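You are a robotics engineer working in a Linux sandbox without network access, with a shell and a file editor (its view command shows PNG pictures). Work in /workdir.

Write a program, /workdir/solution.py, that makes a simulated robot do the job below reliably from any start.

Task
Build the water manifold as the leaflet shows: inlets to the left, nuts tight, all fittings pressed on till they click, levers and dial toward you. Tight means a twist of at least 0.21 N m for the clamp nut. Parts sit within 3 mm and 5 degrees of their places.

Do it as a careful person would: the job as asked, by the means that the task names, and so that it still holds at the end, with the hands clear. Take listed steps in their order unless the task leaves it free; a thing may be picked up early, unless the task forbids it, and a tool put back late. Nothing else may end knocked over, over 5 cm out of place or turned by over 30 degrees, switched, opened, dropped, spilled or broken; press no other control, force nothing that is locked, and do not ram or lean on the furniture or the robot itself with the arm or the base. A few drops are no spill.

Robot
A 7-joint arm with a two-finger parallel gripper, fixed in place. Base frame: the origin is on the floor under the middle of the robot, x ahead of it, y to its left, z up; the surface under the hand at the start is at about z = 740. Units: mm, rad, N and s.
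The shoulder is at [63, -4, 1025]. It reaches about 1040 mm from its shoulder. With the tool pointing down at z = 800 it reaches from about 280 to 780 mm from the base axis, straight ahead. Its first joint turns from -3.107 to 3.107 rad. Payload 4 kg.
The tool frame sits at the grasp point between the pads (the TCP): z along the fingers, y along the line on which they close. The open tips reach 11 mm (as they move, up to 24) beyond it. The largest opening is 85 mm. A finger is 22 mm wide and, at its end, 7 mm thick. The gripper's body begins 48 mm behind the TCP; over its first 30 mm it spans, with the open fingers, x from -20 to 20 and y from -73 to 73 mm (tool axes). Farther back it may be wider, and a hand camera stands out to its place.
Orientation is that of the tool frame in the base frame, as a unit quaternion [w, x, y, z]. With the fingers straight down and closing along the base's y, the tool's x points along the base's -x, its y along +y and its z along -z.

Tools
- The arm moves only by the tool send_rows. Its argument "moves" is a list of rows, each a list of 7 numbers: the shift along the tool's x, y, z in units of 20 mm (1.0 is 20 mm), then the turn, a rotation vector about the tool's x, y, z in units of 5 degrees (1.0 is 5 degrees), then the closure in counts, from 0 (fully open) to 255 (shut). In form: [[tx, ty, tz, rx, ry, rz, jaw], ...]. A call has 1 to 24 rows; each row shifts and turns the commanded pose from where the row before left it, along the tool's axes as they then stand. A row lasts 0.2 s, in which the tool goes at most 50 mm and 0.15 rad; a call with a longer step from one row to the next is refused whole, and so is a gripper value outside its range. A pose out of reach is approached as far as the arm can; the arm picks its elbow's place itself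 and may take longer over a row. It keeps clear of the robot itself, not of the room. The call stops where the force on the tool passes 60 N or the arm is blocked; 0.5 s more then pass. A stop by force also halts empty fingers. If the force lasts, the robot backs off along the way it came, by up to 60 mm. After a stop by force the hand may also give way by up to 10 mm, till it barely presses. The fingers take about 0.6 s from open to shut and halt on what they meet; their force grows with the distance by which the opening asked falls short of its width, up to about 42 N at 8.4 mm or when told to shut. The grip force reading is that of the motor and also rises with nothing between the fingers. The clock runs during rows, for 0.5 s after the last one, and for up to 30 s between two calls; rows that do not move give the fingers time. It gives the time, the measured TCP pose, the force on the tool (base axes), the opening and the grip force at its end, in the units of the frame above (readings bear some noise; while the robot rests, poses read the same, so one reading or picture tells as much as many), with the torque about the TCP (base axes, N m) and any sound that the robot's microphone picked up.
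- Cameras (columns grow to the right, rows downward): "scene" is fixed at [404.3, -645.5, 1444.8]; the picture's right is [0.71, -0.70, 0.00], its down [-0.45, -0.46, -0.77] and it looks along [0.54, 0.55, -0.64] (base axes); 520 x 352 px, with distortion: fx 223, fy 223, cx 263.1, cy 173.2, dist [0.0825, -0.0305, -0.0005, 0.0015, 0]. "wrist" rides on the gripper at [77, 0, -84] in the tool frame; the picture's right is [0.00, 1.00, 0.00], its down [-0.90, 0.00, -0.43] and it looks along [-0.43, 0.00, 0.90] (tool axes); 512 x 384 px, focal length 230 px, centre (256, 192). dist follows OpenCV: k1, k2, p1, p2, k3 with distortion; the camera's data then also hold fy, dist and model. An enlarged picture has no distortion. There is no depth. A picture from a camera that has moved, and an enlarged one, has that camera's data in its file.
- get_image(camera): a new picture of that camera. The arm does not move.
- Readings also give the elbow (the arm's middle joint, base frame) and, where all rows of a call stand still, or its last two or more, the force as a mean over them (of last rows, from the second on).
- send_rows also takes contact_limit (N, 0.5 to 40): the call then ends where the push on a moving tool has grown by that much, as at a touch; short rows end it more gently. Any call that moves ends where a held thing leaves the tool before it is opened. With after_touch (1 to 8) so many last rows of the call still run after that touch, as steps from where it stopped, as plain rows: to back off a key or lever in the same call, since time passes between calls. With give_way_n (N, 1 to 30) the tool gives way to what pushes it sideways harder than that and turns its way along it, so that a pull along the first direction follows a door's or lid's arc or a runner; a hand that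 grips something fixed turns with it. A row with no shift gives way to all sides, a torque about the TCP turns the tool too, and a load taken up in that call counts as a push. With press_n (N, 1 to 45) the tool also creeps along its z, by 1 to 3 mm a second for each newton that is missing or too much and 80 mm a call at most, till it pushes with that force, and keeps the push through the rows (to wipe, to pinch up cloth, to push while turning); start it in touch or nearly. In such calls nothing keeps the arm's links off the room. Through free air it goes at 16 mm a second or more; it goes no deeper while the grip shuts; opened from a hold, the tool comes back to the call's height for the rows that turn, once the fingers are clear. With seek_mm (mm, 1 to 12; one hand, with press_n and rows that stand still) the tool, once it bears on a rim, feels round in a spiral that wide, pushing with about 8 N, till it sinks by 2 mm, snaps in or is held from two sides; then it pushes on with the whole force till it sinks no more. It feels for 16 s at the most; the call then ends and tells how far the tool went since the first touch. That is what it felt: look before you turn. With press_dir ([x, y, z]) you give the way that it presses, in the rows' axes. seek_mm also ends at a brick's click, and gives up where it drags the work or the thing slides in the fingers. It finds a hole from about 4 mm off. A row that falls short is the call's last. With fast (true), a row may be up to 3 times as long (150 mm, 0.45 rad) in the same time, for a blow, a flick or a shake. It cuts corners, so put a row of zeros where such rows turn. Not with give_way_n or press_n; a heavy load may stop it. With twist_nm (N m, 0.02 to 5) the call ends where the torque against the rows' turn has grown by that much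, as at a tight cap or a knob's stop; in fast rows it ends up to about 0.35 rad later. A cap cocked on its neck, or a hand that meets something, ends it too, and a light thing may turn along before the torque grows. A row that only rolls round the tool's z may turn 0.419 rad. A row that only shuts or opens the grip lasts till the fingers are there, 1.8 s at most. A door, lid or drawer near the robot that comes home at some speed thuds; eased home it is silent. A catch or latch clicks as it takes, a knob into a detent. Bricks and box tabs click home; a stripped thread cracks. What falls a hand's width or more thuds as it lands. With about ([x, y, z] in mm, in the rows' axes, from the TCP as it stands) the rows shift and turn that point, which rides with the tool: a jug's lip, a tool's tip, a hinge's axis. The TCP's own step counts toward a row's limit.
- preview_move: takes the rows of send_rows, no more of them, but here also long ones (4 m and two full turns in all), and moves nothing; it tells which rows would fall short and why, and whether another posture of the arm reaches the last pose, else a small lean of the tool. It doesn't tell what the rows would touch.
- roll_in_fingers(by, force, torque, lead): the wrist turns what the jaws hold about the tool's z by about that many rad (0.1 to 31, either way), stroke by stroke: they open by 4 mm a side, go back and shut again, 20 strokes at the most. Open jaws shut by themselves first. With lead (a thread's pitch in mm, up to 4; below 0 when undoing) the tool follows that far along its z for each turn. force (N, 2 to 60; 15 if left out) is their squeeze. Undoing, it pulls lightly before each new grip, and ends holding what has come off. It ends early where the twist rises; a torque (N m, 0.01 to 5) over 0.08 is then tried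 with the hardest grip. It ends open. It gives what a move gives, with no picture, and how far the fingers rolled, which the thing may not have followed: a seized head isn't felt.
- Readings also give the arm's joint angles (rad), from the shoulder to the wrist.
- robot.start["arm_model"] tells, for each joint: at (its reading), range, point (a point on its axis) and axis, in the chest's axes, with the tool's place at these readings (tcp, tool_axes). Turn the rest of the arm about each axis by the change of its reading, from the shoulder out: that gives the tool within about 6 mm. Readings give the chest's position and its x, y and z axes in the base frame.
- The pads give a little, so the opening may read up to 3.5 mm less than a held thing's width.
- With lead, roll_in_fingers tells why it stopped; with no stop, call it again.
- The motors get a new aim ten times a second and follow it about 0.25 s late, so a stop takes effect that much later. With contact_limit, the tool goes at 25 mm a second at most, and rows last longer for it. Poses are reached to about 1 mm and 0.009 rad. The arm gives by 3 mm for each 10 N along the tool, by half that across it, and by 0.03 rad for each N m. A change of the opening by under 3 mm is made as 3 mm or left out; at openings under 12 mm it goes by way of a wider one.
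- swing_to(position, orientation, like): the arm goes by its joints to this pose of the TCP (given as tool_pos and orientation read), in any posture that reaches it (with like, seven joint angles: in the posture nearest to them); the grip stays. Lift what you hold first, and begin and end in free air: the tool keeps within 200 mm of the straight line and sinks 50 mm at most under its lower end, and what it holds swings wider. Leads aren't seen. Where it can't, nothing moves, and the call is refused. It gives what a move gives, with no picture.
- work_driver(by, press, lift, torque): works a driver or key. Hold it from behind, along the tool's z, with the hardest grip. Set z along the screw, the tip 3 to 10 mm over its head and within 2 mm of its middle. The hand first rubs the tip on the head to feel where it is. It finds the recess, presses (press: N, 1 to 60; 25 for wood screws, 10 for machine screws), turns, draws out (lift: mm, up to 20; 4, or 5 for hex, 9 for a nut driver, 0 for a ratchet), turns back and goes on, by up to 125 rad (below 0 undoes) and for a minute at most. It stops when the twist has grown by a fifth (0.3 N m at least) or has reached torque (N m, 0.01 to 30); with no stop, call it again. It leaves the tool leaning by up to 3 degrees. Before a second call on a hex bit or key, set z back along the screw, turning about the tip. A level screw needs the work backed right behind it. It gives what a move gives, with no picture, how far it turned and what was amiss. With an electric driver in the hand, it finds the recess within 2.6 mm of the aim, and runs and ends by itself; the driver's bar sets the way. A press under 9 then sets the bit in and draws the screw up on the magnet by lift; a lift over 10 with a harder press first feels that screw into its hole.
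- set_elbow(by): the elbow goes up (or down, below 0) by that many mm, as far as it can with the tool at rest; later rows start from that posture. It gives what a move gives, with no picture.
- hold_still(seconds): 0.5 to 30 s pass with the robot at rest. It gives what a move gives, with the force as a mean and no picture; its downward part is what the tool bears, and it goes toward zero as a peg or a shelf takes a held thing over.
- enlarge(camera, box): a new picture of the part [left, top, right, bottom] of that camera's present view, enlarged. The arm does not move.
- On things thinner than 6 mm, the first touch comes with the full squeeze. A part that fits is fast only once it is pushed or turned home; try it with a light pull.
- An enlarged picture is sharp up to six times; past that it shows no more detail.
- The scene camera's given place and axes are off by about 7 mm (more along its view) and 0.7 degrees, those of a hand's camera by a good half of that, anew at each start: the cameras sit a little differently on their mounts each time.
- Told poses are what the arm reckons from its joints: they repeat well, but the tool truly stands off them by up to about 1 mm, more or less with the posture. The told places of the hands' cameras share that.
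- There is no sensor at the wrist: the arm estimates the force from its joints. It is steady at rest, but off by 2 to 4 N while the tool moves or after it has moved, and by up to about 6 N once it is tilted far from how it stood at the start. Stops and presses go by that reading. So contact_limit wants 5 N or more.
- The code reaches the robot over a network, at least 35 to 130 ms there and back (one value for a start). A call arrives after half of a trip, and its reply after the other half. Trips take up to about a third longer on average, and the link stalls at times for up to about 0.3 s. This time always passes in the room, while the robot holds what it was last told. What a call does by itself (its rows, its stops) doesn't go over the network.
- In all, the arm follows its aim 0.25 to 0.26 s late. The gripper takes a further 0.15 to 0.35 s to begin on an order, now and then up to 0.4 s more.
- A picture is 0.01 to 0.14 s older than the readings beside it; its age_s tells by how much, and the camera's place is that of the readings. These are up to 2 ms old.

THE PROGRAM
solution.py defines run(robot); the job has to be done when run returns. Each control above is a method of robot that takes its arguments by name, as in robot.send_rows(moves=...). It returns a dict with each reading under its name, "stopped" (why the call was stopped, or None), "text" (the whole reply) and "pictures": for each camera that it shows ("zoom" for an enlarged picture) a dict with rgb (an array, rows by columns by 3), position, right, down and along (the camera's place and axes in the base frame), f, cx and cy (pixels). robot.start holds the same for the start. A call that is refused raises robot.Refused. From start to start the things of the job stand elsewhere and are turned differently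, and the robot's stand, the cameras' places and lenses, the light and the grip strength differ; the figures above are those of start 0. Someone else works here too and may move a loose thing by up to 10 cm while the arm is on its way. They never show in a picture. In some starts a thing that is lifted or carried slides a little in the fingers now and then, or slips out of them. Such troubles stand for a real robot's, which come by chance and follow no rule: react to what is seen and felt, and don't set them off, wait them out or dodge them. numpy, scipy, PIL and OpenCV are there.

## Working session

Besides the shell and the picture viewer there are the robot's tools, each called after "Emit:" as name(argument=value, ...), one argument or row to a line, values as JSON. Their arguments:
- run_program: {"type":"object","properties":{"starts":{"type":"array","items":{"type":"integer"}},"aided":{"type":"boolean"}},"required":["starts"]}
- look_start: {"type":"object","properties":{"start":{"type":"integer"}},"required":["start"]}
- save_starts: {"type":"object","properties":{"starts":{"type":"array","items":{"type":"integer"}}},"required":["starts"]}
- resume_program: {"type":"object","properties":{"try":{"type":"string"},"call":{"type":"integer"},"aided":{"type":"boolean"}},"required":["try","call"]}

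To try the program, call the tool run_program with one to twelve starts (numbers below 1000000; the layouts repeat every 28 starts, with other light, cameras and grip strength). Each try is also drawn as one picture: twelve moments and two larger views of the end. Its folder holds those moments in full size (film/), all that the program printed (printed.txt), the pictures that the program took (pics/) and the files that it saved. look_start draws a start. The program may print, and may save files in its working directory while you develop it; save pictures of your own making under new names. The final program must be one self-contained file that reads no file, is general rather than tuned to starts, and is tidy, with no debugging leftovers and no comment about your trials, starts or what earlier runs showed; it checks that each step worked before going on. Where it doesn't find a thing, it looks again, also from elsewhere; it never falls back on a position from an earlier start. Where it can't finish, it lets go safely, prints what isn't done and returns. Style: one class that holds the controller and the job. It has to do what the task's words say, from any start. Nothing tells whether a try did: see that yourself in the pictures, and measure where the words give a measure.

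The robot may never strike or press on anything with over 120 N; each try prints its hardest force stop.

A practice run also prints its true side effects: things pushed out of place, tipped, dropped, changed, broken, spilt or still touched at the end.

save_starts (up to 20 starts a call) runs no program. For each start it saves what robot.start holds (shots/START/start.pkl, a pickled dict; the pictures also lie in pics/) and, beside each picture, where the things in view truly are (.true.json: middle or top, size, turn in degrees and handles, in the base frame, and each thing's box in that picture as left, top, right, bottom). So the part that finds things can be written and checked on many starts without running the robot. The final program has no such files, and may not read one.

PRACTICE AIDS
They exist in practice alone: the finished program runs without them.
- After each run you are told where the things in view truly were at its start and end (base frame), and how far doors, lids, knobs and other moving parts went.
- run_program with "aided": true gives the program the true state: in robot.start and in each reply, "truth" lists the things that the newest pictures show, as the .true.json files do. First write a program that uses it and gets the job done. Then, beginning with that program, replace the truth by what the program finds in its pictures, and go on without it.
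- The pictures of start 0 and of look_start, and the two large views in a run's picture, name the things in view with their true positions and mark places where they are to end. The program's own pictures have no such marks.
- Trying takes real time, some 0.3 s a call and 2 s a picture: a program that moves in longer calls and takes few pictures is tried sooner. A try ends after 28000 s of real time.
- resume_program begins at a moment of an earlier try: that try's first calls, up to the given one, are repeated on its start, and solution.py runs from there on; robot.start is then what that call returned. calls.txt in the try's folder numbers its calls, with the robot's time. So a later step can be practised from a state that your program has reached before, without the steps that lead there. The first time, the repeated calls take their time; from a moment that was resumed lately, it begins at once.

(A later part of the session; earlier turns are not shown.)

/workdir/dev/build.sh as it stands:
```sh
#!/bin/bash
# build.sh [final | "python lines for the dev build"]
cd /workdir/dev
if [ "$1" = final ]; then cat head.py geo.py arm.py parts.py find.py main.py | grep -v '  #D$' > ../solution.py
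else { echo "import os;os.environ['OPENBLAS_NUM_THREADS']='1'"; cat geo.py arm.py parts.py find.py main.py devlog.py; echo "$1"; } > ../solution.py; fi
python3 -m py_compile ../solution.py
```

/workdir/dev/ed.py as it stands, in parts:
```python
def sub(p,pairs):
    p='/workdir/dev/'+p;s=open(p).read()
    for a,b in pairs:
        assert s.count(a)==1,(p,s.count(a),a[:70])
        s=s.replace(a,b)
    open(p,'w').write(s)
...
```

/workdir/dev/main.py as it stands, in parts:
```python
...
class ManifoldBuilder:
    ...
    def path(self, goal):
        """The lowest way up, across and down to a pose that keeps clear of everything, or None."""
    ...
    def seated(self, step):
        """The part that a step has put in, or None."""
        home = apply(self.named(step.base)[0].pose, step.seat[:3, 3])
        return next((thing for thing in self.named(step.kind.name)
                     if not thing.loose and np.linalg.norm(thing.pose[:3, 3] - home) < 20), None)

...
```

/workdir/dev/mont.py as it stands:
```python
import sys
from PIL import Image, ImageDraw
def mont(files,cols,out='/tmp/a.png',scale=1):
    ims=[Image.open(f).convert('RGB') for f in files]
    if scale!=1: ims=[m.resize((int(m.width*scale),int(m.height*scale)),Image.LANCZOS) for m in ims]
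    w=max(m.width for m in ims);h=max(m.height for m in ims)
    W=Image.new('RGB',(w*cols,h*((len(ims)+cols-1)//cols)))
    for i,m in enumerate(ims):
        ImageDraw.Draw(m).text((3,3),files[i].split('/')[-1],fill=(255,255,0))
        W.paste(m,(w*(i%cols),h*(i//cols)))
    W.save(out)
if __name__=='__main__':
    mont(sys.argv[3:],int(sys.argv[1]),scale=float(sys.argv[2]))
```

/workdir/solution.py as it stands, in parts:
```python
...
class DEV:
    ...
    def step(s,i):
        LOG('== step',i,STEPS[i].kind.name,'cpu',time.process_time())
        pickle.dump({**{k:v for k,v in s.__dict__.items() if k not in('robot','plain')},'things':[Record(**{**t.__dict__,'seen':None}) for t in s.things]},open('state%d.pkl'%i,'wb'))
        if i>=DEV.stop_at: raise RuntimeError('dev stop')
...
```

```bash
cd /workdir; sed -n 761,1100p dev/main.py; cat dev/devlog.py
```

```text
    def reach_in(self, hold):
        """Brings the open fingers down to a hold."""
        self.set_jaw(hold.opening)
        self.move(hold.hand @ shift(0, 0, -45), within=0.6)
        self.touch(hold.hand, limit=8, stride=5)
        if self.off(hold.hand) < 4:
            self.touch(hold.hand, limit=8)
        if self.off(hold.hand) > 3:
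            LOG("BLOCKED", untwist(inverse(hold.hand) @ self.pose))  #D
            self.blocked.append(hold.hand)
            raise InterruptedError

    def pick(self, thing, hold):
        self.reach_in(hold)
        self.set_jaw(0)
        LOG("pick", thing.kind.name, self.opening, untwist(inverse(hold.hand) @ self.pose))  #D
        if not -3.5 < self.opening - hold.width < 3.5:
            self.set_jaw(hold.opening)
            raise InterruptedError
        grasp = inverse(self.pose) @ thing.pose
        centre = apply(grasp, hold.centre)
        if thing.kind.long:
            across = max([*grasp[:3, :2].T, *-grasp[:3, :2].T], key=lambda axis: axis[1])
            grasp = shift(*centre) @ turn(np.cross(across, Y), np.degrees(1)) @ shift(*-centre) @ grasp
        self.held, self.hold, self.grasp = thing, hold, shift(0, -centre[1], 0) @ grasp
        self.move(shift(0, 0, 25) @ self.pose, stride=12)

    def let_go(self, opening):
        """Opens the fingers and backs off to where the camera sees the thing."""
        thing, self.held = self.held, None
        self.place(thing, self.pose @ self.grasp)
        self.set_jaw(opening)
        hover = self.hover(self.pose)
        self.move(self.pose @ shift(0, 0, -40), stride=15)
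        self.move(hover)

    def put_down(self, spot, anyhow=False):
        thing = self.held
        self.used.append(spot[:3, 3])
        self.travel(shift(0, 0, 42) @ self.setting(spot, self.grasp, self.hold))
        self.measure_grasp(self.look_at(thing.kind, self.pose @ self.grasp)[-1:])
        hand = self.setting(spot, self.grasp, self.hold)
        if self.burden(hand, self.hold.width, self.hold.opening, thing) == np.inf and not anyhow:
            raise InterruptedError
        self.move(shift(0, 0, 22) @ hand, within=1.0)
        rest = self.force
        self.touch(shift(0, 0, 4) @ hand, limit=6, stride=5)
        if self.off(hand) > 7 and not anyhow:
            raise InterruptedError
        self.touch(shift(0, 0, -0.7) @ hand, limit=6, stride=1.5)
        LOG("down", untwist(self.pose @ inverse(hand))[3:], self.pose[:3, 3] - hand[:3, 3], self.force - rest)  #D
        self.relax(rest)
        self.let_go(self.hold.opening)
        self.place(thing, spot)

    def put_aside(self):
        """Sets what the hand holds down on a free spot, in whichever way it can."""
        thing = self.held
        spots = list(islice(self.spots(thing, thing.middle), 20))
        for rest in self.rests_of(thing.kind, self.pose @ self.grasp):
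            for spot in self.set_downs(thing, self.grasp, self.hold, rest, spots):
                return self.put_down(spot, anyhow=True)
        self.put_down(thing.pose, anyhow=True)

    def shove(self, plan):
        """Moves a thing on the table with the fingertips, without lifting it."""
        hand = plan.hold.hand
        self.reach_in(plan.hold)
        self.set_jaw(plan.hold.width)
        for offset in plan.way:
            self.touch(shift(*offset) @ hand, limit=15, stride=5)
        self.set_jaw(plan.hold.opening)
        self.place(plan.thing, shift(*(self.pose[:3, 3] - hand[:3, 3] - plan.way[-1])[:2]) @ plan.end)
        hover = self.hover(self.pose)
        self.move(shift(*(-4 * unit((plan.way[-1] - plan.way[0]) * (1, 1, 0)) + 20 * Z)) @ self.pose, stride=12)
        self.move(hover)

    def aim(self, step, seat):
        """Measures the held part and what takes it in the same pictures. Gives the hand's pose with the part home."""
        base, thing = self.named(step.base)[0], self.held
        views = self.look_at(thing.kind, self.pose @ self.grasp, base.pose @ seat)
        self.measure_grasp(views[-1:])
        pose, found = self.fit(base.kind, base.pose, views, SEATED, (3, 1.5, 1), base,
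                               shift(*apply(base.pose, seat[:3, 3])))
        LOG("aim", step.kind.name, (pose @ seat)[:3, 3], (pose @ seat - base.pose @ seat)[:3, 3], found)  #D
        hand = (pose if found > 0.4 else base.pose) @ seat @ inverse(self.grasp)
        if hand[2, 2] > -0.98 or self.burden(hand, self.hold.width, round(self.hold.width + 8), thing) == np.inf:
            raise InterruptedError
        return hand

    def wiggle(self, reach):
        """Presses lightly and circles, so that what rests on a rim finds its way in."""
        angles = np.linspace(0, 4 * np.pi, 24)
        radii = reach * np.minimum(1, np.minimum(0.4 * angles, 2 * angles[::-1]))
        way = np.zeros((24, 7))
        way[:, [0, 1, 5]] = radii[:, None] * np.c_[np.cos(angles) / 20, np.sin(angles) / 20, np.sin(1.5 * angles) / 15]
        self.send(np.diff(way, axis=0) + self.jaw * np.eye(7)[6], press_n=9)

    def enter(self, step, seat):
        """Lowers the held part into or onto its seat till it meets resistance.

        Gives the hand's pose with the part home, and the force reading from before the touch."""
        hand = self.named(step.base)[0].pose @ seat @ inverse(self.grasp)
        self.travel(shift(0, 0, step.entry + 60) @ hand)
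        fitting = step.base != "board"
        needed = 2.0 if fitting or step.kind.name == "nut" else step.entry - 3.0
        for dx, dy in ((0, 0), (0, 0), (-1, 0), (0, 1), (0, -1), (1, 0), (-1, 1), (1, -1), (-1, -1), (1, 1)):
            self.move(shift(0, 0, step.entry + (55 if fitting else 12)) @ hand, stride=20, within=1.0)
            hand = self.aim(step, seat) @ shift(dx, dy)
            self.move(shift(0, 0, step.entry + 9) @ hand, stride=15, within=1.0)
            self.move(shift(0, 0, step.entry + 3) @ hand, stride=10, within=0.3)
            rest = self.force
            self.touch(shift(0, 0, -2.5) @ hand, limit=12 if fitting else 7, stride=2)
            for reach in () if fitting else (1.5, 2.5, 3.5):
                if self.pose[2, 3] > hand[2, 3] + step.entry - needed:
                    LOG("wiggle", reach, hand[2, 3] + step.entry - self.pose[2, 3], untwist(inverse(hand) @ self.pose))  #D
                    self.wiggle(reach)
            depth = hand[2, 3] + step.entry - self.pose[2, 3]
            LOG("enter", step.kind.name, (dx, dy), depth, step.entry, self.pose[:2, 3] - hand[:2, 3], self.force - rest)  #D
            if depth > needed:
                return hand, rest
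            self.move(shift(0, 0, depth + 6) @ self.pose, stride=8)
        raise InterruptedError

    def press(self, hand, rest, pivot, loads):
        """Pushes a fitting on, ever harder, and rocks it about its socket, till it clicks."""
        for most in loads:
            for _ in range(20):
                load = self.force - rest
                if self.clicked or load[2] > most:
                    break
                if self.pose[2, 3] < hand[2, 3] - 5:
                    return
                self.nudge((*(0.7 * (hand[:2, 3] - self.pose[:2, 3]) + 0.2 * load[:2]), -2.5))
            for axis in (3, 4, 5):
                LOG("press", most, axis, self.pose[2, 3] - hand[2, 3], self.force - rest, self.clicked)  #D
                if self.clicked:
                    return
                sway = np.outer((1, 1, 0, -1, -1, -1, -1, 0, 1, 1, 0), np.eye(6)[axis] / 5)
                self.send(np.c_[sway, np.full(len(sway), self.jaw)], about=[0, 0, float(pivot)])

    def push_on(self, hand, rest):
        """Presses the held fitting home and lets it go."""
        thing, opening = self.held, round(self.hold.width + 8)
        home = hand @ self.grasp
        by_friction = thing.kind.name == "cap"
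        self.press(hand, rest, self.grasp[2, 3] - 6, (24,) if by_friction else (26, 34, 42, 48))
        thing.loose = not self.clicked
        self.relax(rest)
        if not self.clicked and not by_friction:
            self.move(shift(0, 0, SOCKET_DEPTH + 30) @ hand, stride=4)
            raise InterruptedError
        self.let_go(opening)
        if not self.clicked:
            height = thing.kind.form.corners[:, 2].max()
            hand = hand_at(apply(home, (0, 0, height + fingertip(0))), heading(hand[:3, 0]))
            self.set_jaw(0)
            self.move(shift(0, 0, SOCKET_DEPTH + 3) @ hand, within=0.5)
            rest = self.force
            self.touch(hand, stride=2)
            self.press(hand, rest, fingertip(0) + height - 6, (30, 40, 48))
            thing.loose = not self.clicked
            self.relax(rest)
            self.move(shift(0, 0, HOVER) @ hand)
        self.place(thing, home)

    def tighten(self, hand, rest):
        """Runs the held nut down its stud till it is tight."""
        self.relax(rest, keep=2)
        thing, self.held = self.held, None
        home, wrist = hand @ self.grasp, self.joints[6]
        for _ in range(8):
            reply = self.call("roll_in_fingers", by=31, lead=THREAD_LEAD, torque=NUT_TORQUE)
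            LOG("roll", self.pose[2, 3] - hand[2, 3], reply["stopped"], reply["fingers rolled"])  #D
            if "torque" in (reply["stopped"] or ""):
                thing.loose = False
                break
        self.jaw = float(np.clip(3 * (85 - self.opening), 0, 255))
        self.place(thing, home)
        self.move(shift(0, 0, 25) @ self.pose, stride=12)
        self.move(shift(0, 0, HOVER - 25) @ self.pose)
        self.move(*(self.pose @ turn(Z, np.degrees(self.joints[6] - wrist) * part) for part in (0.5, 1)))

    def inspect(self, thing, step, seat):
        """Looks at a part that was put in. Gives its shift and turn from its seat, or None if it isn't there."""
        base = self.named(step.base)[0]
        views = self.look_at(thing.kind, thing.pose)
        seen, _ = self.fit(base.kind, base.pose, views, SEATED, (2, 1), base, shift(*apply(base.pose, seat[:3, 3])))
        spread = (2, 2, 2, 0.5, 0.5, 1, 0.01) if thing.kind.long else ON_SPIGOT
        turns = (0,) if thing.kind.long or thing.kind.name == "cap" else (0, 10, -10, 20, -20, 30, -30, 45, -45)
        pose, found = max((self.fit(thing.kind, seen @ seat @ turn(Z, yaw), views[-1:], spread, skip=thing) for yaw in turns),
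                          key=lambda fit: fit[1])
        error = inverse(seen @ seat) @ pose
        LOG("inspect", thing.kind.name, untwist(error), found)  #D
        if found < 0.4:
            return None
        self.place(thing, base.pose @ seat @ error)
        return untwist(error)

    def true_up(self, thing, step, within):
        """Turns a valve on its spigot till its lever is within so many degrees of facing the robot."""
        for _ in range(4):
            error = self.inspect(thing, step, step.seat)
            hold = next(self.holds(thing, thing.pose), None)
            if error is None or hold is None or abs(error[5]) < within:
                return
            self.set_jaw(hold.opening)
            self.travel(self.hover(hold.hand))
            self.move(hold.hand @ shift(0, 0, -45), within=0.6)
            self.touch(hold.hand @ shift(0, 0, -1), limit=8, stride=5)
            self.set_jaw(0)
            self.move(self.pose @ turn(Z, error[5]))
            self.set_jaw(hold.opening)
            self.move(self.pose @ shift(0, 0, -HOVER), stride=20)

    def put_in(self, step, seat):
        """Puts the held part in, makes it fast and checks that it sits as it should."""
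        thing, self.clicked = self.held, False
        hand, rest = self.enter(step, seat)
        if step.base != "board":
            self.push_on(hand, rest)
        elif thing.kind.name == "nut":
            self.tighten(hand, rest)
        else:
            self.relax(rest)
            self.let_go(round(self.hold.width + 8))
        if "valve" in thing.kind.name and not thing.loose:
            self.true_up(thing, step, 2.2)
            return
        error = self.inspect(thing, step, seat)
        if thing.kind.long and error is not None and np.abs(error[:3]).max() < 2.8 and np.abs(error[3:]).max() < 3:
            thing.loose = False
            self.place(thing, self.named(step.base)[0].pose @ seat @ twist(error * (1, 1, 0, 0, 0, 1)))

    def seated(self, step):
        """The part that a step has put in, or None."""
        home = apply(self.named(step.base)[0].pose, step.seat[:3, 3])
        return next((thing for thing in self.named(step.kind.name)
                     if not thing.loose and np.linalg.norm(thing.pose[:3, 3] - home) < 20), None)

    def advance(self, step):
        """Does the next thing toward a step. Tells whether the step was found done."""
        if self.seated(step):
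            return True
        plan = None
        for attempt in range(6):
            self.seek(step.kind)
            plan = attempt > 1 and self.kept(plan) or self.plan(step)
            hover = self.hover(plan.hold.hand)
            DEV.plan(self, plan)  #D
            if self.still and plan.thing.seen is self.plain and self.off(hover) < 15:
                break
            if self.off(hover) > 10:
                self.set_jaw(max(self.opening, plan.hold.opening))
                self.travel(hover)
            self.watch(plan.thing)
        else:
            raise InterruptedError
        if plan.seat is None and plan.spot is None:
            self.shove(plan)
        else:
            self.pick(plan.thing, plan.hold)
            DEV.drop(self, step, plan)  #D
            if plan.seat is None:
                self.put_down(plan.spot)
            else:
                self.put_in(step, plan.seat)
        return False

    def back_away(self):
        """Gets the hand out from among the things after a move went wrong."""
        if self.pose[2, 3] < self.table + 150:
            way = shift(0, 0, 60) @ self.pose if self.held else self.pose @ shift(0, 0, -70)
            with suppress(InterruptedError):
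                self.move(way, stride=15)

    def persist(self, action, times):
        """Repeats an action till it tells of success, and backs away whenever it goes wrong."""
        for _ in range(times):
            try:
                if self.held:
                    self.put_aside()
                if action():
                    return True
            except (InterruptedError, self.robot.Refused):
                DEV.trouble()  #D
                self.back_away()
        return False

    def do_step(self, step):
        self.used, self.blocked, self.doubts = [], [], 0
        if not self.persist(partial(self.advance, step), 24):
            raise RuntimeError(f"the {step.kind.name} would not go in")

    def review(self):
        """Takes a last look at each lever, as the valves turn freely on their spigots."""
        for step in STEPS:
            if "valve" in step.kind.name:
                valve = self.seated(step)
                self.travel(hand_at(apply(valve.pose, (0, 0, 60 + HOVER)), heading(valve.pose[:3, 0]) - 90))
                self.true_up(valve, step, 3.0)
        return True

    def withdraw(self):
        self.travel(turn(Z, 15) @ hand_at((480, 0, SURVEY_HEIGHT), 0, 25))
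        return True

    def build(self):
        done = 0
        try:
            if not self.persist(self.take_stock, 3):
                raise RuntimeError("the table could not be surveyed")
            for step in STEPS:
                DEV.step(self, done)  #D
                if DEV.stress and DEV.tolerant(self, step): continue  #D
                self.do_step(step)
                done += 1
            self.persist(self.review, 2)
        except RuntimeError as trouble:
            DEV.trouble()  #D
            print(f"Not finished: {trouble}. Still to be put in:", ", ".join(step.kind.name for step in STEPS[done:]))
        if not self.persist(self.withdraw, 3) and self.held:
            with suppress(InterruptedError, self.robot.Refused):
                self.touch(shift(0, 0, self.table - self.pose[2, 3]) @ self.pose, stride=15)
                self.let_go(self.hold.opening)


def run(robot):
    ManifoldBuilder(robot).build()
    DEV.end()  #D
import os,time,pickle,traceback,sys
cv2.setNumThreads(1)
def _fmt(x):
    if isinstance(x,(float,np.floating)): return '%.2f'%x
    if isinstance(x,np.ndarray): return '['+' '.join('%.1f'%v for v in x.ravel())+']'
    if isinstance(x,(list,tuple)): return '('+' '.join(_fmt(v) for v in x)+')'
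    return str(x)
def LOG(*a):
    with open('log.txt','a') as f: f.write('#%d %ds p%d '%(DEV.n,DEV.t,DEV.pics)+' '.join(_fmt(x) for x in a)+'\n')
class DEV:
    n=0;t=0;pics=0;t0=time.time();fits=0;charts=0;troubles=0;stop_at=99;draw=True
    known=('t','tool_pos','orientation','force','ft_torque','opening','finger_force','joint angles','elbow','chest position','chest axes','mean force','fingers rolled','strokes')
    def call(s,control,args,reply):
        DEV.n+=1;DEV.t=reply.get('t',DEV.t)
        r={k:v for k,v in reply.items() if k!='pictures'}
        r['pictures']={k:{**p,'rgb':cv2.imencode('.png',p['rgb'])[1]} for k,p in (reply.get('pictures') or {}).items() if control in('get_image','enlarge')}
        if r['pictures']: DEV.pics+=1
        if DEV.n==1: pickle.dump(s.robot.start,open('rec.pkl','wb'))
        with open('rec.pkl','ab') as f: pickle.dump((control,args,r),f)
        heard=[l for l in reply.get('text','').splitlines() if l.startswith('heard')]
        if heard or (reply.get('stopped') and 'contact_limit' not in args and control!='roll_in_fingers'): LOG('  >',control,reply['stopped'],heard,s.force)
    def fit(s,kind,pose,views,values,found):
        if not DEV.draw: return
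        v=views[-1];line=outline(kind.form,inverse(v.pose)@pose,v,s.hiders(v,kind.form,pose,None) if 0 else ())
        im=v.rgb.copy()
        for p in line.pixels: cv2.circle(im,tuple(np.round(p*16).astype(int)),8,(0,255,0),-1,cv2.LINE_8,4)
        cv2.putText(im,'%s %.2f #%d'%(kind.name,found,DEV.n),(4,14),0,.5,(255,255,0))
        os.makedirs('fits',exist_ok=True);DEV.fits+=1
        cv2.imwrite('fits/%04d_%03d_%s_%02d.jpg'%(DEV.n,DEV.fits,kind.name.replace(' ',''),found*100),im[...,::-1])
    def chart(s,ch):
        t=ch.tones;im=np.clip(150*np.exp(t[...,:1])*(1+np.dstack([1.5*t[...,1]-t[...,2],-1.5*t[...,1]-t[...,2],2*t[...,2]])),0,255).astype('u1').copy()
        cv2.drawContours(im,cv2.findContours((~ch.free&(ch.source>=0)).astype('u1'),0,1)[0],-1,(0,255,0),1)
        DEV.charts+=1;cv2.imwrite('chart%d.jpg'%DEV.charts,im[...,::-1])
    def plan(s,p):
        h=p.hold.hand;LOG('plan',p.thing.kind.name,p.thing.middle,'mount' if p.seat is not None else 'rake' if p.spot is None else ('to',p.spot[:3,3],'up' if upright(p.spot) else 'lying'),'yaw %d lean %d'%(heading(h[:3,1])+90,np.degrees(np.arccos(min(1,-h[2,2])))),'w',p.hold.opening,'q',s.joints[[2,4,5,6]])
    stress=0;rng=None;dropped=0
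    kinds=('bar',);span=(-60,90)
    def drop(s,step,plan):
        if DEV.rng is None: DEV.rng=np.random.default_rng(int(abs(s.named('board')[0].pose[1,3])*1000))
        r=DEV.rng;t=s.held
        if DEV.dropped>=1 or plan.seat is None or not any(k in t.kind.name for k in DEV.kinds) or r.random()>DEV.stress: return
        DEV.dropped+=1;B=s.named('board')[0].pose;hand=s.named(step.base)[0].pose@plan.seat@inverse(s.grasp)
        side=unit((s.pose[:3,3]-hand[:3,3])*(1,1,0));goal=shift(0,0,s.table+(137 if 'bar' in t.kind.name else 150)-hand[2,3])@hand
        at=r.uniform(*DEV.span);goal=shift(*((at+35)*side))@goal@turn(Z,r.uniform(-4,4))
        for h in range(0,100,20):
            g=shift(0,0,h)@goal
            if joints_for(s.arm,g) is not None and s.room_at(g)>12 and s.room_at(shift(*(-70*side))@g)>12: break
        else: return
        s.travel(g);s.held=None;s.jaw=3*(85-s.hold.width-5.);s.move(shift(*(-70*side))@g,stride=25)
        s.call('hold_still',seconds=1);s.place(t,s.pose@s.grasp);s.lose(t);LOG('FORCED',t.kind.name,at,apply(inverse(B),t.middle))
        raise InterruptedError
    def tolerant(s,step):
        DEV.dropped=0
        try: s.do_step(step)
        except RuntimeError:
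            DEV.trouble()
            if 'bar' in step.kind.name: raise
        return True
    def trouble():
        DEV.troubles+=1;LOG('TROUBLE',repr(sys.exc_info()[1])[:200],[(f.name,f.lineno) for f in traceback.extract_tb(sys.exc_info()[2])][-4:])
    def step(s,i):
        LOG('== step',i,STEPS[i].kind.name,'cpu',time.process_time())
        pickle.dump({**{k:v for k,v in s.__dict__.items() if k not in('robot','plain')},'things':[Record(**{**t.__dict__,'seen':None}) for t in s.things]},open('state%d.pkl'%i,'wb'))
        if i>=DEV.stop_at: raise RuntimeError('dev stop')
    def end():
        LOG('end');print('troubles',DEV.troubles,'calls',DEV.n,'t',int(DEV.t),'cpu',int(time.process_time()),'wall',int(time.time()-DEV.t0))
```

```bash
cd /workdir; cat > dev/head.py <<'EOF'
"""Builds the water manifold of the leaflet with one arm and its wrist camera.

The parts are modelled as convex solids. They are found in a survey of the table and measured again from close by,
on the table, in the hand and on their seats. A part that lies wrong or out of reach is first stood up or drawn nearer.
Every step is checked by sight, force or sound, and tried again if it did not work.
"""
EOF
python3 - <<'EOF'
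import sys;sys.path.insert(0,'dev')
from ed import *
sub('main.py',[('''            if "valve" in step.kind.name:
                valve = self.seated(step)
''','''            valve = self.seated(step)
            if valve and "valve" in step.kind.name:
''')])
EOF
dev/build.sh final; grep -n "DEV\|LOG" solution.py; wc solution.py; cat dev/ed.py dev/why.py dev/rp3.py; cat /tmp/b5.py; ls /tmp/cases
```

```text
 1781 11265 93915 solution.py
def sub(p,pairs):
    p='/workdir/dev/'+p;s=open(p).read()
    for a,b in pairs:
        assert s.count(a)==1,(p,s.count(a),a[:70])
        s=s.replace(a,b)
    open(p,'w').write(s)
def cut(p,a,b,new):
    p='/workdir/dev/'+p;s=open(p).read();i=s.index(a);j=s.index(b,i);open(p,'w').write(s[:i]+new+s[j:])
import pickle,time,os,sys,collections
exec(open('/workdir/solution.py').read());os.chdir('/tmp');DEV.draw=False
def load(f):
    b=ManifoldBuilder.__new__(ManifoldBuilder);b.__dict__.update(pickle.load(open(f,'rb')))
    for t in b.things: t.kind=KINDS[t.kind.name]
    b.used=[];b.blocked=[];b.doubts=9
    if b.top is None: b.bound()
    return b
def why(b,hand,w,o,t):
    hover=hand@shift(0,0,-HOVER);f=hand_form(w,o);c=apply(hand,f.corners)
    for n,p in (('ik',hand),('ikhover',hover),('iklift',shift(0,0,25)@hand)):
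        if joints_for(b.arm,p) is None: return n
    if c[f.corners[:,2]<-40,2].min()-b.table<12: return 'body'
    if np.max(c[:,:2]@b.room[:,:2].T+b.room[:,2])>115: return 'outside'
    for n,p,m in (('gap',hand,2),('gaphover',hover,12)):
        for x in b.things:
            if x is not t and b.gap(f,p,[y for y in b.things if y is not x])<m: return n+':'+x.kind.name
    return 'ok%.0f'%b.burden(hand,w,o,t)
def reasons(b,t,purpose):
    C=collections.Counter()
    for h in holds_of(t.kind,t.pose,b.table+1.5,purpose=='mount'):
        if purpose=='stand' and (-h.hand[:3,2]@t.pose[:3,2]<np.cos(np.radians(67)) or abs(h.hand[:3,1]@t.pose[:3,2])>.15): continue
        C['self' if distance(hand_form(h.width+3,h.opening),apply(inverse(h.hand),t.cloud)).min()<=.2 else why(b,h.hand,h.width,h.opening,t)]+=1
    return dict(C)
def cases(f):
    with open(f,'rb') as h:
        while True:
            try: tag,n,st,k=pickle.load(h)
            except EOFError: return
            b=ManifoldBuilder.__new__(ManifoldBuilder);b.__dict__.update(st)
            for t in b.things+b.lost: t.kind=KINDS[t.kind];b.place(t,t.pose)
            for v in k['views']: v.rgb=cv2.imdecode(v.rgb,1);v.clear=cv2.imdecode(v.clear,0);v.tones=tones_of(v.rgb,v.grey)
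            yield tag,n,b,k
def recs(f):
    with open(f,'rb') as h:
        while True:
            try: yield pickle.load(h)
            except EOFError: return
# rp3.py RUNDIR : replays a run and dumps state + views at each find(upset) / inspect call to /tmp/cases/<run>.pkl (read with cases())
import pickle,sys,os
run_dir=os.path.abspath(sys.argv[1])
exec(open(run_dir+'/solution.py').read());os.makedirs('/tmp/cases',exist_ok=True);w='/tmp/rp%d'%os.getpid();os.makedirs(w);os.chdir(w);DEV.draw=False
h=open(run_dir+'/rec.pkl','rb')
class Fake:
    class Refused(Exception): pass
    start=pickle.load(h)
    def __getattr__(s,name):
        def f(**a):
            c,args,r=pickle.load(h);assert c==name,(c,name,DEV.n)
            for p in r['pictures'].values(): p['rgb']=cv2.imdecode(p['rgb'],1)
            return r
        return f
out=open('/tmp/cases/%s.pkl'%os.path.basename(run_dir),'wb')
def snap(s,tag,**k):
    st={a:v for a,v in s.__dict__.items() if a not in('robot','plain')}
    def slim(v): return Record(**{**v.__dict__,'tones':None,'rgb':cv2.imencode('.png',v.rgb)[1],'clear':cv2.imencode('.png',v.clear)[1]})
    st['things']=[Record(kind=t.kind.name,pose=t.pose,loose=t.loose) for t in s.things];st['held']=None
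    st['lost']=[Record(kind=t.kind.name,pose=t.pose,loose=t.loose) for t in s.lost]
    k['views']=[slim(v) for v in k['views']];pickle.dump((tag,DEV.n,st,k),out);out.flush()
fd=ManifoldBuilder.find
def f2(s,views,*a,**k):
    if k.get('upset',True): snap(s,'find',views=views,args=a)
    return fd(s,views,*a,**k)
ManifoldBuilder.find=f2
try: run(Fake())
except (EOFError,AssertionError) as e: print('ended',repr(e))
os.system('rm -rf '+w)
exec(open('/workdir/dev/why.py').read())
np.set_printoptions(precision=1,suppress=True,linewidth=200)
for tag,n,b,k in cases('/tmp/cases/032_start62.pkl'):
    views=k['views'];mid,half=k['args'] or ((420,0),(580,900));kind=KINDS['blue bar']
    chart=chart_of(views,(*mid[:2],b.table+BOARD_TOP),half)
    for t in b.things: cover(chart,t.kind.form.solids[t.kind.name=='board':],t.pose)
    for fl in (0,10,47):
        for r in kind.rests:
            for s,g in search(chart,kind,[r],b.table+fl,chart.source>=0,1):
                t0=time.time();p,f=b.locate_propped(kind,g,views)
                print(n,fl,'%.2f'%s,apply(g,kind.form.middle),'->',apply(p,kind.form.middle),p[:3,2],p[:3,1],'%.2f gap %.1f %.1fs'%(f,b.gap(kind.form,p),time.time()-t0))
    if n>110: break
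032_start62.pkl
```

Emit:
run_program(
  starts=[72,73,74],
)

```text
start 72: the program ran to its end; ended at 1940 s after 1129 calls; force stops 0; side effects: none; picture: runs/034_start72/film.png
truly, at the start (base frame, mm): red manifold bar middle [625.0, 3.0, 762.0], turned -90.0 degrees; blue manifold bar middle [568.0, 3.0, 762.0], turned -90.0 degrees; clamp strap middle [647.0, 371.0, 745.0], turned -57.0 degrees; clamp strap middle [605.0, -379.0, 745.0], turned 34.0 degrees; red push-fit valve middle [511.0, 386.0, 751.0], turned 19.0 degrees; red push-fit valve middle [352.0, 192.0, 751.0], turned 72.0 degrees; white stop cap middle [419.0, 227.0, 753.0], turned 80.0 degrees; red push-fit valve middle [545.0, 252.0, 751.0], turned 83.0 degrees; red push-fit valve middle [434.0, 540.0, 751.0], turned 87.0 degrees; white stop cap middle [332.0, 7.0, 753.0], turned 113.0 degrees; blue push-fit valve middle [381.0, -305.0, 751.0], turned -95.0 degrees; blue push-fit valve middle [683.0, -271.0, 751.0], turned -18.0 degrees; blue push-fit valve middle [543.0, -476.0, 751.0], turned -9.0 degrees; pressure gauge middle [442.0, -381.0, 751.0], turned 76.0 degrees; blue push-fit valve middle [570.0, -267.0, 751.0], turned 115.0 degrees; blue push-fit valve middle [329.0, -107.0, 751.0], turned -141.0 degrees
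truly, at the end (base frame, mm): red manifold bar middle [501.0, 14.0, 786.0], turned -90.0 degrees; blue manifold bar middle [420.0, 14.0, 786.0], turned -90.0 degrees; clamp strap middle [461.0, -150.0, 795.0], turned 0.0 degrees; clamp strap middle [461.0, 150.0, 795.0], turned 0.0 degrees; red push-fit valve middle [494.0, 67.0, 822.0], turned -89.0 degrees; red push-fit valve middle [494.0, -21.0, 822.0], turned -89.0 degrees; white stop cap middle [501.0, -109.0, 806.0], turned -73.0 degrees; red push-fit valve middle [494.0, 111.0, 822.0], turned -90.0 degrees; red push-fit valve middle [494.0, -65.0, 822.0], turned -90.0 degrees; white stop cap middle [501.0, 23.0, 806.0], turned 51.0 degrees; blue push-fit valve middle [414.0, 67.0, 822.0], turned -90.0 degrees; blue push-fit valve middle [414.0, 23.0, 822.0], turned -90.0 degrees; blue push-fit valve middle [414.0, -109.0, 822.0], turned -90.0 degrees; pressure gauge middle [420.0, -21.0, 827.0], turned -90.0 degrees; blue push-fit valve middle [414.0, 111.0, 822.0], turned -90.0 degrees; blue push-fit valve middle [414.0, -65.0, 822.0], turned -89.0 degrees

start 73: the program ran to its end; ended at 1876 s after 1118 calls; force stops 0; side effects: none; picture: runs/034_start73/film.png
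truly, at the start (base frame, mm): red manifold bar middle [618.0, -117.0, 762.0], turned -90.0 degrees; blue manifold bar middle [568.0, -97.0, 762.0], turned -90.0 degrees; clamp strap middle [566.0, 209.0, 745.0], turned 91.0 degrees; clamp strap middle [532.0, -472.0, 745.0], turned 173.0 degrees; red push-fit valve middle [323.0, 298.0, 751.0], turned 89.0 degrees; red push-fit valve middle [756.0, 141.0, 751.0], turned 23.0 degrees; white stop cap middle [415.0, 368.0, 753.0], turned -96.0 degrees; red push-fit valve middle [415.0, 203.0, 751.0], turned -75.0 degrees; red push-fit valve middle [760.0, 298.0, 751.0], turned 18.0 degrees; white stop cap middle [325.0, 59.0, 753.0], turned -126.0 degrees; blue push-fit valve middle [494.0, -393.0, 751.0], turned 116.0 degrees; blue push-fit valve middle [338.0, -331.0, 751.0], turned -40.0 degrees; blue push-fit valve middle [410.0, -451.0, 751.0], turned 158.0 degrees; pressure gauge middle [718.0, -429.0, 751.0], turned 5.0 degrees; blue push-fit valve middle [522.0, -587.0, 751.0], turned 179.0 degrees; blue push-fit valve middle [642.0, -384.0, 751.0], turned 106.0 degrees
truly, at the end (base frame, mm): red manifold bar middle [500.0, -87.0, 786.0], turned -90.0 degrees; blue manifold bar middle [419.0, -86.0, 786.0], turned -90.0 degrees; clamp strap middle [461.0, 50.0, 795.0], turned 1.0 degrees; clamp strap middle [461.0, -250.0, 795.0], turned 180.0 degrees; red push-fit valve middle [494.0, 10.0, 822.0], turned -91.0 degrees; red push-fit valve middle [494.0, -122.0, 822.0], turned -90.0 degrees; white stop cap middle [500.0, -210.0, 806.0], turned -157.0 degrees; red push-fit valve middle [494.0, -34.0, 822.0], turned -90.0 degrees; red push-fit valve middle [494.0, -166.0, 822.0], turned -91.0 degrees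; white stop cap middle [500.0, -78.0, 806.0], turned 172.0 degrees; blue push-fit valve middle [413.0, 11.0, 822.0], turned -89.0 degrees; blue push-fit valve middle [413.0, -33.0, 822.0], turned -90.0 degrees; blue push-fit valve middle [413.0, -77.0, 822.0], turned -90.0 degrees; pressure gauge middle [419.0, -121.0, 827.0], turned -90.0 degrees; blue push-fit valve middle [413.0, -165.0, 822.0], turned -90.0 degrees; blue push-fit valve middle [413.0, -209.0, 822.0], turned -89.0 degrees

start 74: the program ran to its end; ended at 1955 s after 1136 calls; force stops 0; side effects: none; picture: runs/034_start74/film.png
truly, at the start (base frame, mm): red manifold bar middle [519.0, 430.0, 762.0], turned -43.0 degrees; blue manifold bar middle [470.0, 404.0, 762.0], turned -45.0 degrees; clamp strap middle [312.0, 771.0, 745.0], turned 99.0 degrees; clamp strap middle [708.0, 12.0, 745.0], turned 138.0 degrees; red push-fit valve middle [192.0, 499.0, 751.0], turned 107.0 degrees; red push-fit valve middle [35.0, 607.0, 751.0], turned -163.0 degrees; white stop cap middle [89.0, 537.0, 753.0], turned 178.0 degrees; red push-fit valve middle [154.0, 706.0, 751.0], turned -28.0 degrees; red push-fit valve middle [267.0, 311.0, 751.0], turned -151.0 degrees; white stop cap middle [257.0, 675.0, 753.0], turned -85.0 degrees; blue push-fit valve middle [385.0, 156.0, 751.0], turned -89.0 degrees; blue push-fit valve middle [591.0, 86.0, 751.0], turned -171.0 degrees; blue push-fit valve middle [628.0, 200.0, 751.0], turned 128.0 degrees; pressure gauge middle [835.0, 269.0, 751.0], turned 127.0 degrees; blue push-fit valve middle [342.0, 245.0, 752.0], turned 38.0 degrees; blue push-fit valve middle [567.0, -10.0, 751.0], turned 133.0 degrees
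truly, at the end (base frame, mm): red manifold bar middle [415.0, 362.0, 786.0], turned -45.0 degrees; blue manifold bar middle [359.0, 305.0, 786.0], turned -45.0 degrees; clamp strap middle [502.0, 219.0, 795.0], turned 45.0 degrees; clamp strap middle [291.0, 431.0, 795.0], turned -135.0 degrees; red push-fit valve middle [342.0, 426.0, 822.0], turned -46.0 degrees; red push-fit valve middle [467.0, 301.0, 822.0], turned -46.0 degrees; white stop cap middle [502.0, 275.0, 806.0], turned 165.0 degrees; red push-fit valve middle [373.0, 395.0, 822.0], turned -46.0 degrees; red push-fit valve middle [436.0, 332.0, 822.0], turned -44.0 degrees; white stop cap middle [409.0, 368.0, 806.0], turned -103.0 degrees; blue push-fit valve middle [410.0, 245.0, 822.0], turned -44.0 degrees; blue push-fit valve middle [317.0, 338.0, 822.0], turned -45.0 degrees; blue push-fit valve middle [441.0, 213.0, 822.0], turned -45.0 degrees; pressure gauge middle [383.0, 280.0, 827.0], turned -46.0 degrees; blue push-fit valve middle [286.0, 369.0, 822.0], turned -44.0 degrees; blue push-fit valve middle [348.0, 307.0, 822.0], turned -45.0 degrees
```

```bash
cd /workdir; cp solution.py dev/final_034.py; dev/build.sh; nproc; for r in 033_start60 033_start62 033_start64 033_start48 033_start52 033_start54 033_start55 033_start67; do (timeout 500 python3 dev/rp3.py runs/$r > /tmp/rp_$r.txt 2>&1 &) ; done; sleep 100; tail -n 2 /tmp/rp_033*.txt; ls -la /tmp/cases
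```

```text
2
==> /tmp/rp_033_start48.txt <==

==> /tmp/rp_033_start52.txt <==

==> /tmp/rp_033_start54.txt <==

==> /tmp/rp_033_start55.txt <==

==> /tmp/rp_033_start60.txt <==

==> /tmp/rp_033_start62.txt <==

==> /tmp/rp_033_start64.txt <==

==> /tmp/rp_033_start67.txt <==
total 14644
drwxr-xr-x  2 agent agent    4096 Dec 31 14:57 .
drwxrwxrwt 21 root  root     4096 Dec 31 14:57 ..
-rw-r--r--  1 agent agent 9781964 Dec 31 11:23 032_start62.pkl
-rw-r--r--  1 agent agent  850480 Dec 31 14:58 033_start48.pkl
-rw-r--r--  1 agent agent       0 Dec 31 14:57 033_start52.pkl
-rw-r--r--  1 agent agent  972782 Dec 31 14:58 033_start54.pkl
-rw-r--r--  1 agent agent       0 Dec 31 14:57 033_start55.pkl
-rw-r--r--  1 agent agent  760986 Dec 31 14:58 033_start60.pkl
-rw-r--r--  1 agent agent  842237 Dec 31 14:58 033_start62.pkl
-rw-r--r--  1 agent agent  951694 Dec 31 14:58 033_start64.pkl
-rw-r--r--  1 agent agent  813583 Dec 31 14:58 033_start67.pkl
```

```bash
cd /workdir; for s in 60 62 64 48; do echo == $s; grep -n -A28 FORCED runs/033_start$s/log.txt | cut -c1-200 | head -34; done
```

```text
== 60
24:#79 132s p24 FORCED blue bar 50.36 [-24.3 8.7 130.8]
25-#79 132s p24 TROUBLE InterruptedError() ((persist 1755) (advance 1735) (drop 1853))
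26-#86 140s p27 find blue bar ((0.93 90) (0.78 91) (0.78 89))
27-#90 147s p30 find blue bar ((0.68 89) (0.62 89) (0.60 90))
28-#94 155s p33 find blue bar ((0.68 90) (0.64 89) (0.62 90))
29-#120 189s p48 find blue bar ((0.80 90) (0.74 90) (0.71 89))
30-#148 224s p66 find blue bar ((0.82 90) (0.80 89) (0.72 90))
31-#148 224s p66 TROUBLE RuntimeError('no blue bar is to be found') ((do_step 1764) (persist 1755) (advance 1719) (seek 1190))
32-#148 224s p66 TROUBLE RuntimeError('no blue bar is to be found') ((do_step 1764) (persist 1755) (advance 1719) (seek 1190))
33-#150 236s p66 end
== 62
25:#83 143s p24 FORCED blue bar 25.31 [-49.1 14.1 130.9]
26-#83 143s p24 TROUBLE InterruptedError() ((persist 1755) (advance 1735) (drop 1853))
27-#90 152s p27 find blue bar ((1.02 90) (0.94 89) (0.94 85))
28-#94 159s p30 find blue bar ((0.86 89) (0.84 92) (0.81 89))
29-#98 167s p33 find blue bar ((0.92 87) (0.88 90) (0.84 89))
30-#126 203s p48 find blue bar ((0.75 89) (0.75 89) (0.73 81))
31-#154 238s p66 find blue bar ((0.90 90) (0.84 90) (0.83 83))
32-#154 238s p66 TROUBLE RuntimeError('no blue bar is to be found') ((do_step 1764) (persist 1755) (advance 1719) (seek 1190))
33-#154 238s p66 TROUBLE RuntimeError('no blue bar is to be found') ((do_step 1764) (persist 1755) (advance 1719) (seek 1190))
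34-#156 250s p66 end
== 64
24:#85 131s p24 FORCED blue bar 59.66 [-14.6 11.0 130.5]
25-#85 131s p24 TROUBLE InterruptedError() ((persist 1755) (advance 1735) (drop 1853))
26-#92 140s p27 find blue bar ((0.85 89) (0.81 98) (0.76 89))
27-#96 146s p30 find blue bar ((0.81 90) (0.75 89) (0.66 89))
28-#102 156s p33 find blue bar ((0.68 90) (0.68 90) (0.63 90))
29-#128 187s p48 find blue bar ((0.97 89) (0.96 101) (0.68 91))
30-#156 219s p66 find blue bar ((0.70 89) (0.65 90) (0.60 89))
31-#156 219s p66 TROUBLE RuntimeError('no blue bar is to be found') ((do_step 1764) (persist 1755) (advance 1719) (seek 1190))
32-#156 219s p66 TROUBLE RuntimeError('no blue bar is to be found') ((do_step 1764) (persist 1755) (advance 1719) (seek 1190))
33-#158 231s p66 end
== 48
24:#83 141s p24 FORCED blue bar 95.77 [20.4 19.2 132.7]
25-#83 141s p24 TROUBLE InterruptedError() ((persist 1755) (advance 1735) (drop 1853))
26-#90 150s p27 find blue bar ((1.39 89) (1.05 89) (1.03 90))
27-#90 150s p27 plan blue bar [406.2 518.5 755.8] rake yaw 47 lean 0 w 28 q [-0.1 0.1 1.0 -0.2]
28-#92 158s p28 plan blue bar [406.7 518.6 755.9] rake yaw 48 lean 0 w 28 q [-0.0 0.0 1.3 -0.2]
29-#107 179s p28 plan blue bar [381.7 490.3 762.4] mount yaw 137 lean 0 w 32 q [-0.0 0.0 1.2 -0.2]
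30-#111 186s p29 LOST blue bar [381.7 490.3 762.4] 0.16 True
31-#111 186s p29 find blue bar ((1.08 0) (1.08 0) (1.03 0))
32-#111 186s p29 plan blue bar [371.9 508.6 762.5] mount yaw 137 lean 0 w 40 q [-0.4 0.3 1.2 1.2]
33-#114 193s p30 plan blue bar [372.0 508.4 762.5] mount yaw 137 lean 0 w 40 q [-0.4 0.3 1.2 1.1]
34-#118 199s p30 pick blue bar 26.00 [0.1 0.2 -0.5 -0.3 0.2 -0.1]
35-#125 213s p31 grasp blue bar [-1.4 0.5 0.3 0.0 0.7 -0.1] 0.89
36-#125 213s p31 aim blue bar [295.5 367.8 763.8] [-0.3 -0.1 0.0] 0.98
37-#132 223s p31 enter blue bar (0 0) 23.25 21.70 [-0.8 0.9] [0.5 0.4 -1.1]
38-#136 228s p32 inspect blue bar [0.2 0.9 0.6 -0.0 0.0 0.1] 0.57
39-#136 228s p32 == step 0 red bar cpu 30.70
40-#136 228s p32 plan strap [653.3 392.9 745.0] mount yaw -1 lean 0 w 37 q [0.4 -0.2 0.9 -1.5]
41-#141 234s p34 plan strap [653.4 393.1 745.0] mount yaw -2 lean 0 w 37 q [0.2 -0.2 1.6 -0.6]
42-#148 244s p34 pick strap 22.00 [0.5 0.3 -0.1 0.1 0.2 -0.1]
43-#154 252s p36 grasp strap [0.7 -0.6 0.2 -0.0 -0.2 -0.1] 0.98
44-#154 252s p36 aim strap [218.5 502.6 789.8] [0.4 0.3 0.0] 0.96
45-#161 261s p36 wiggle 1.50 6.28 [-0.2 0.3 -18.9 -0.2 -0.1 0.2]
46-#162 267s p36 wiggle 2.50 9.58 [0.3 -0.5 -15.6 -0.0 -0.5 0.2]
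47-#163 272s p36 wiggle 3.50 11.28 [-0.1 -0.6 -13.9 0.2 -0.4 -0.2]
48-#164 277s p36 enter strap (0 0) 11.48 25.20 [-0.4 0.2] [-1.1 -3.6 8.0]
49-#170 282s p38 grasp strap [1.0 -0.0 1.6 -0.0 -7.4 0.1] 0.97
50-#170 282s p38 aim strap [218.2 502.3 789.8] [0.2 0.1 0.0] 0.94
51-#177 291s p38 wiggle 1.50 6.86 [2.8 0.1 -18.1 -0.5 -0.2 0.1]
52-#178 296s p38 wiggle 2.50 8.16 [2.8 -0.3 -16.8 -0.1 -0.2 -0.3]
```

```bash
cd /workdir; python3 dev/mont.py 2 1.3 $(for s in 033_start60 033_start62 033_start64; do ls runs/$s/pics/*wrist*.png | sed -n 20p; done) $(ls runs/032_start62/pics/*wrist*.png | sed -n 23p); ls runs/033_start60/pics | head -80 | tr '\n' ' '; ls runs/033_start60/film
```

```text
000_scene.json 000_scene.png 000_wrist.json 000_wrist.png 004_wrist.json 004_wrist.png 005_zoom.json 005_zoom.png 006_zoom.json 006_zoom.png 009_wrist.json 009_wrist.png 010_zoom.json 010_zoom.png 011_zoom.json 011_zoom.png 013_wrist.json 013_wrist.png 014_zoom.json 014_zoom.png 015_zoom.json 015_zoom.png 021_wrist.json 021_wrist.png 022_zoom.json 022_zoom.png 023_zoom.json 023_zoom.png 028_wrist.json 028_wrist.png 029_zoom.json 029_zoom.png 030_zoom.json 030_zoom.png 034_wrist.json 034_wrist.png 036_wrist.json 036_wrist.png 040_wrist.json 040_wrist.png 044_wrist.json 044_wrist.png 046_wrist.json 046_wrist.png 056_wrist.json 056_wrist.png 067_wrist.json 067_wrist.png 084_wrist.json 084_wrist.png 088_wrist.json 088_wrist.png 104_wrist.json 104_wrist.png 105_zoom.json 105_zoom.png 106_zoom.json 106_zoom.png 108_wrist.json 108_wrist.png 109_zoom.json 109_zoom.png 110_zoom.json 110_zoom.png 113_wrist.json 113_wrist.png 114_zoom.json 114_zoom.png 115_zoom.json 115_zoom.png 118_wrist.json 118_wrist.png 119_zoom.json 119_zoom.png 120_zoom.json 120_zoom.png 122_wrist.json 122_wrist.png 123_zoom.json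 123_zoom.png 00_0s.png
01_19s.png
02_30s.png
03_54s.png
04_82s.png
05_94s.png
06_111s.png
07_125s.png
08_156s.png
09_184s.png
10_212s.png
11_236s.png
```

View /tmp/a.png

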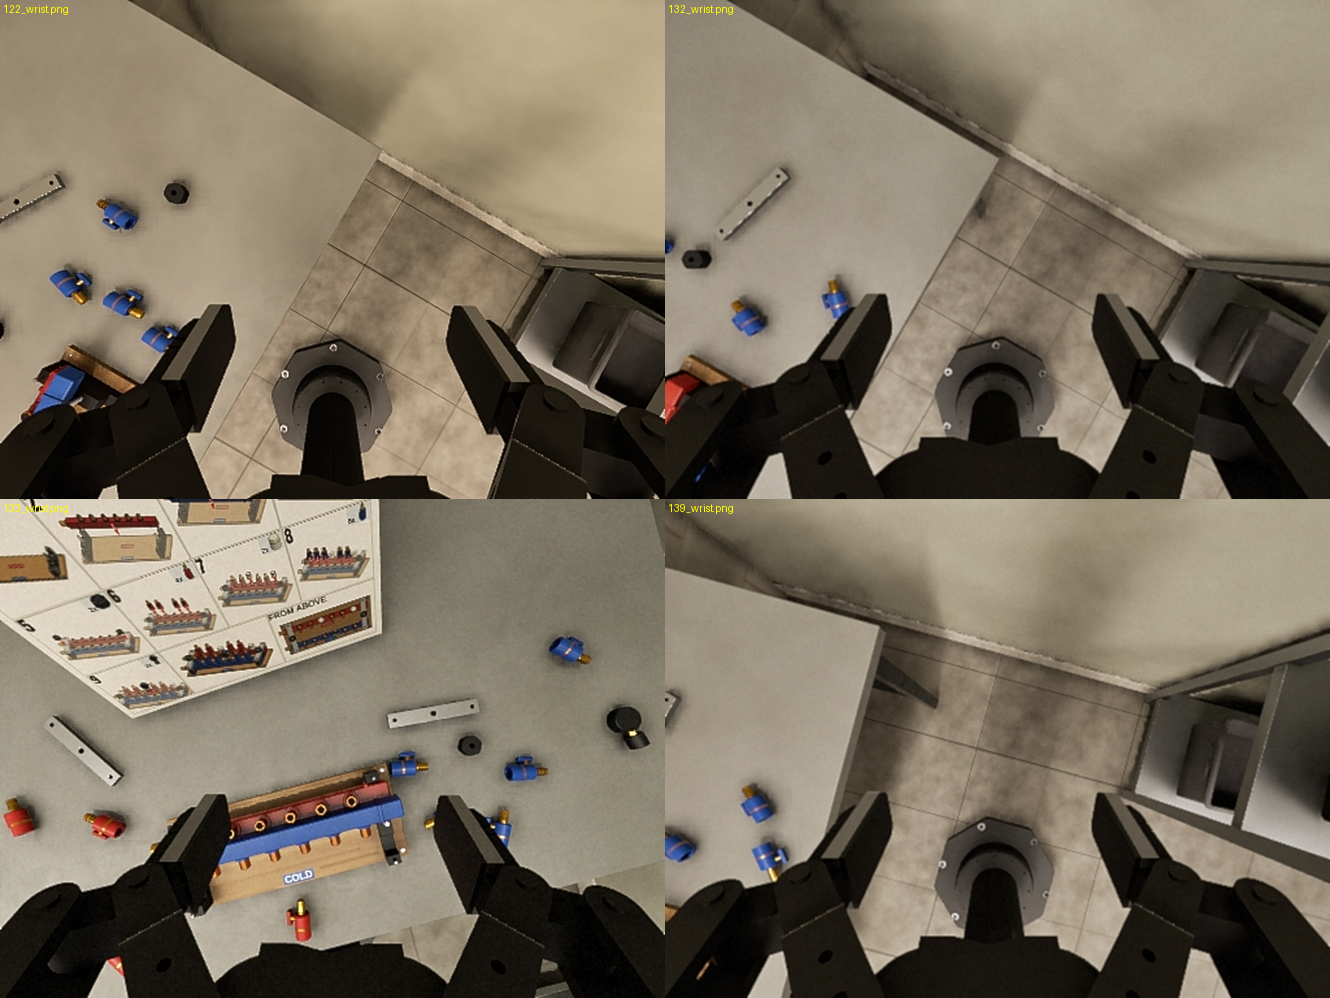

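```bash
cd /workdir; python3 dev/mont.py 2 1.3 runs/033_start60/pics/084_wrist.png runs/033_start62/pics/088_wrist.png runs/033_start64/pics/090_wrist.png runs/032_start62/pics/10[0-9]_wrist.png 2>&1 | tail -1; ls runs/032_start62/pics | grep wrist.png | tr '\n' ' '; ls -la /tmp/cases; cat /tmp/rp_033*
```

```text
000_wrist.png 004_wrist.png 009_wrist.png 013_wrist.png 021_wrist.png 028_wrist.png 034_wrist.png 036_wrist.png 040_wrist.png 044_wrist.png 046_wrist.png 056_wrist.png 066_wrist.png 078_wrist.png 081_wrist.png 098_wrist.png 105_wrist.png 109_wrist.png 116_wrist.png 123_wrist.png 127_wrist.png 134_wrist.png 139_wrist.png 143_wrist.png 147_wrist.png 151_wrist.png 158_wrist.png total 26084
drwxr-xr-x  2 agent agent    4096 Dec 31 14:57 .
drwxrwxrwt 21 root  root     4096 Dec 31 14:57 ..
-rw-r--r--  1 agent agent 9781964 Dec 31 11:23 032_start62.pkl
-rw-r--r--  1 agent agent 1173419 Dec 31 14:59 033_start48.pkl
-rw-r--r--  1 agent agent 1652846 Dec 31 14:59 033_start52.pkl
-rw-r--r--  1 agent agent 1332224 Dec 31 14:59 033_start54.pkl
-rw-r--r--  1 agent agent 1297110 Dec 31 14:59 033_start55.pkl
-rw-r--r--  1 agent agent 2242412 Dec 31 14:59 033_start60.pkl
-rw-r--r--  1 agent agent 2497653 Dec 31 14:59 033_start62.pkl
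-rw-r--r--  1 agent agent 5579084 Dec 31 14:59 033_start64.pkl
-rw-r--r--  1 agent agent 1125370 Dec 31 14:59 033_start67.pkl
```

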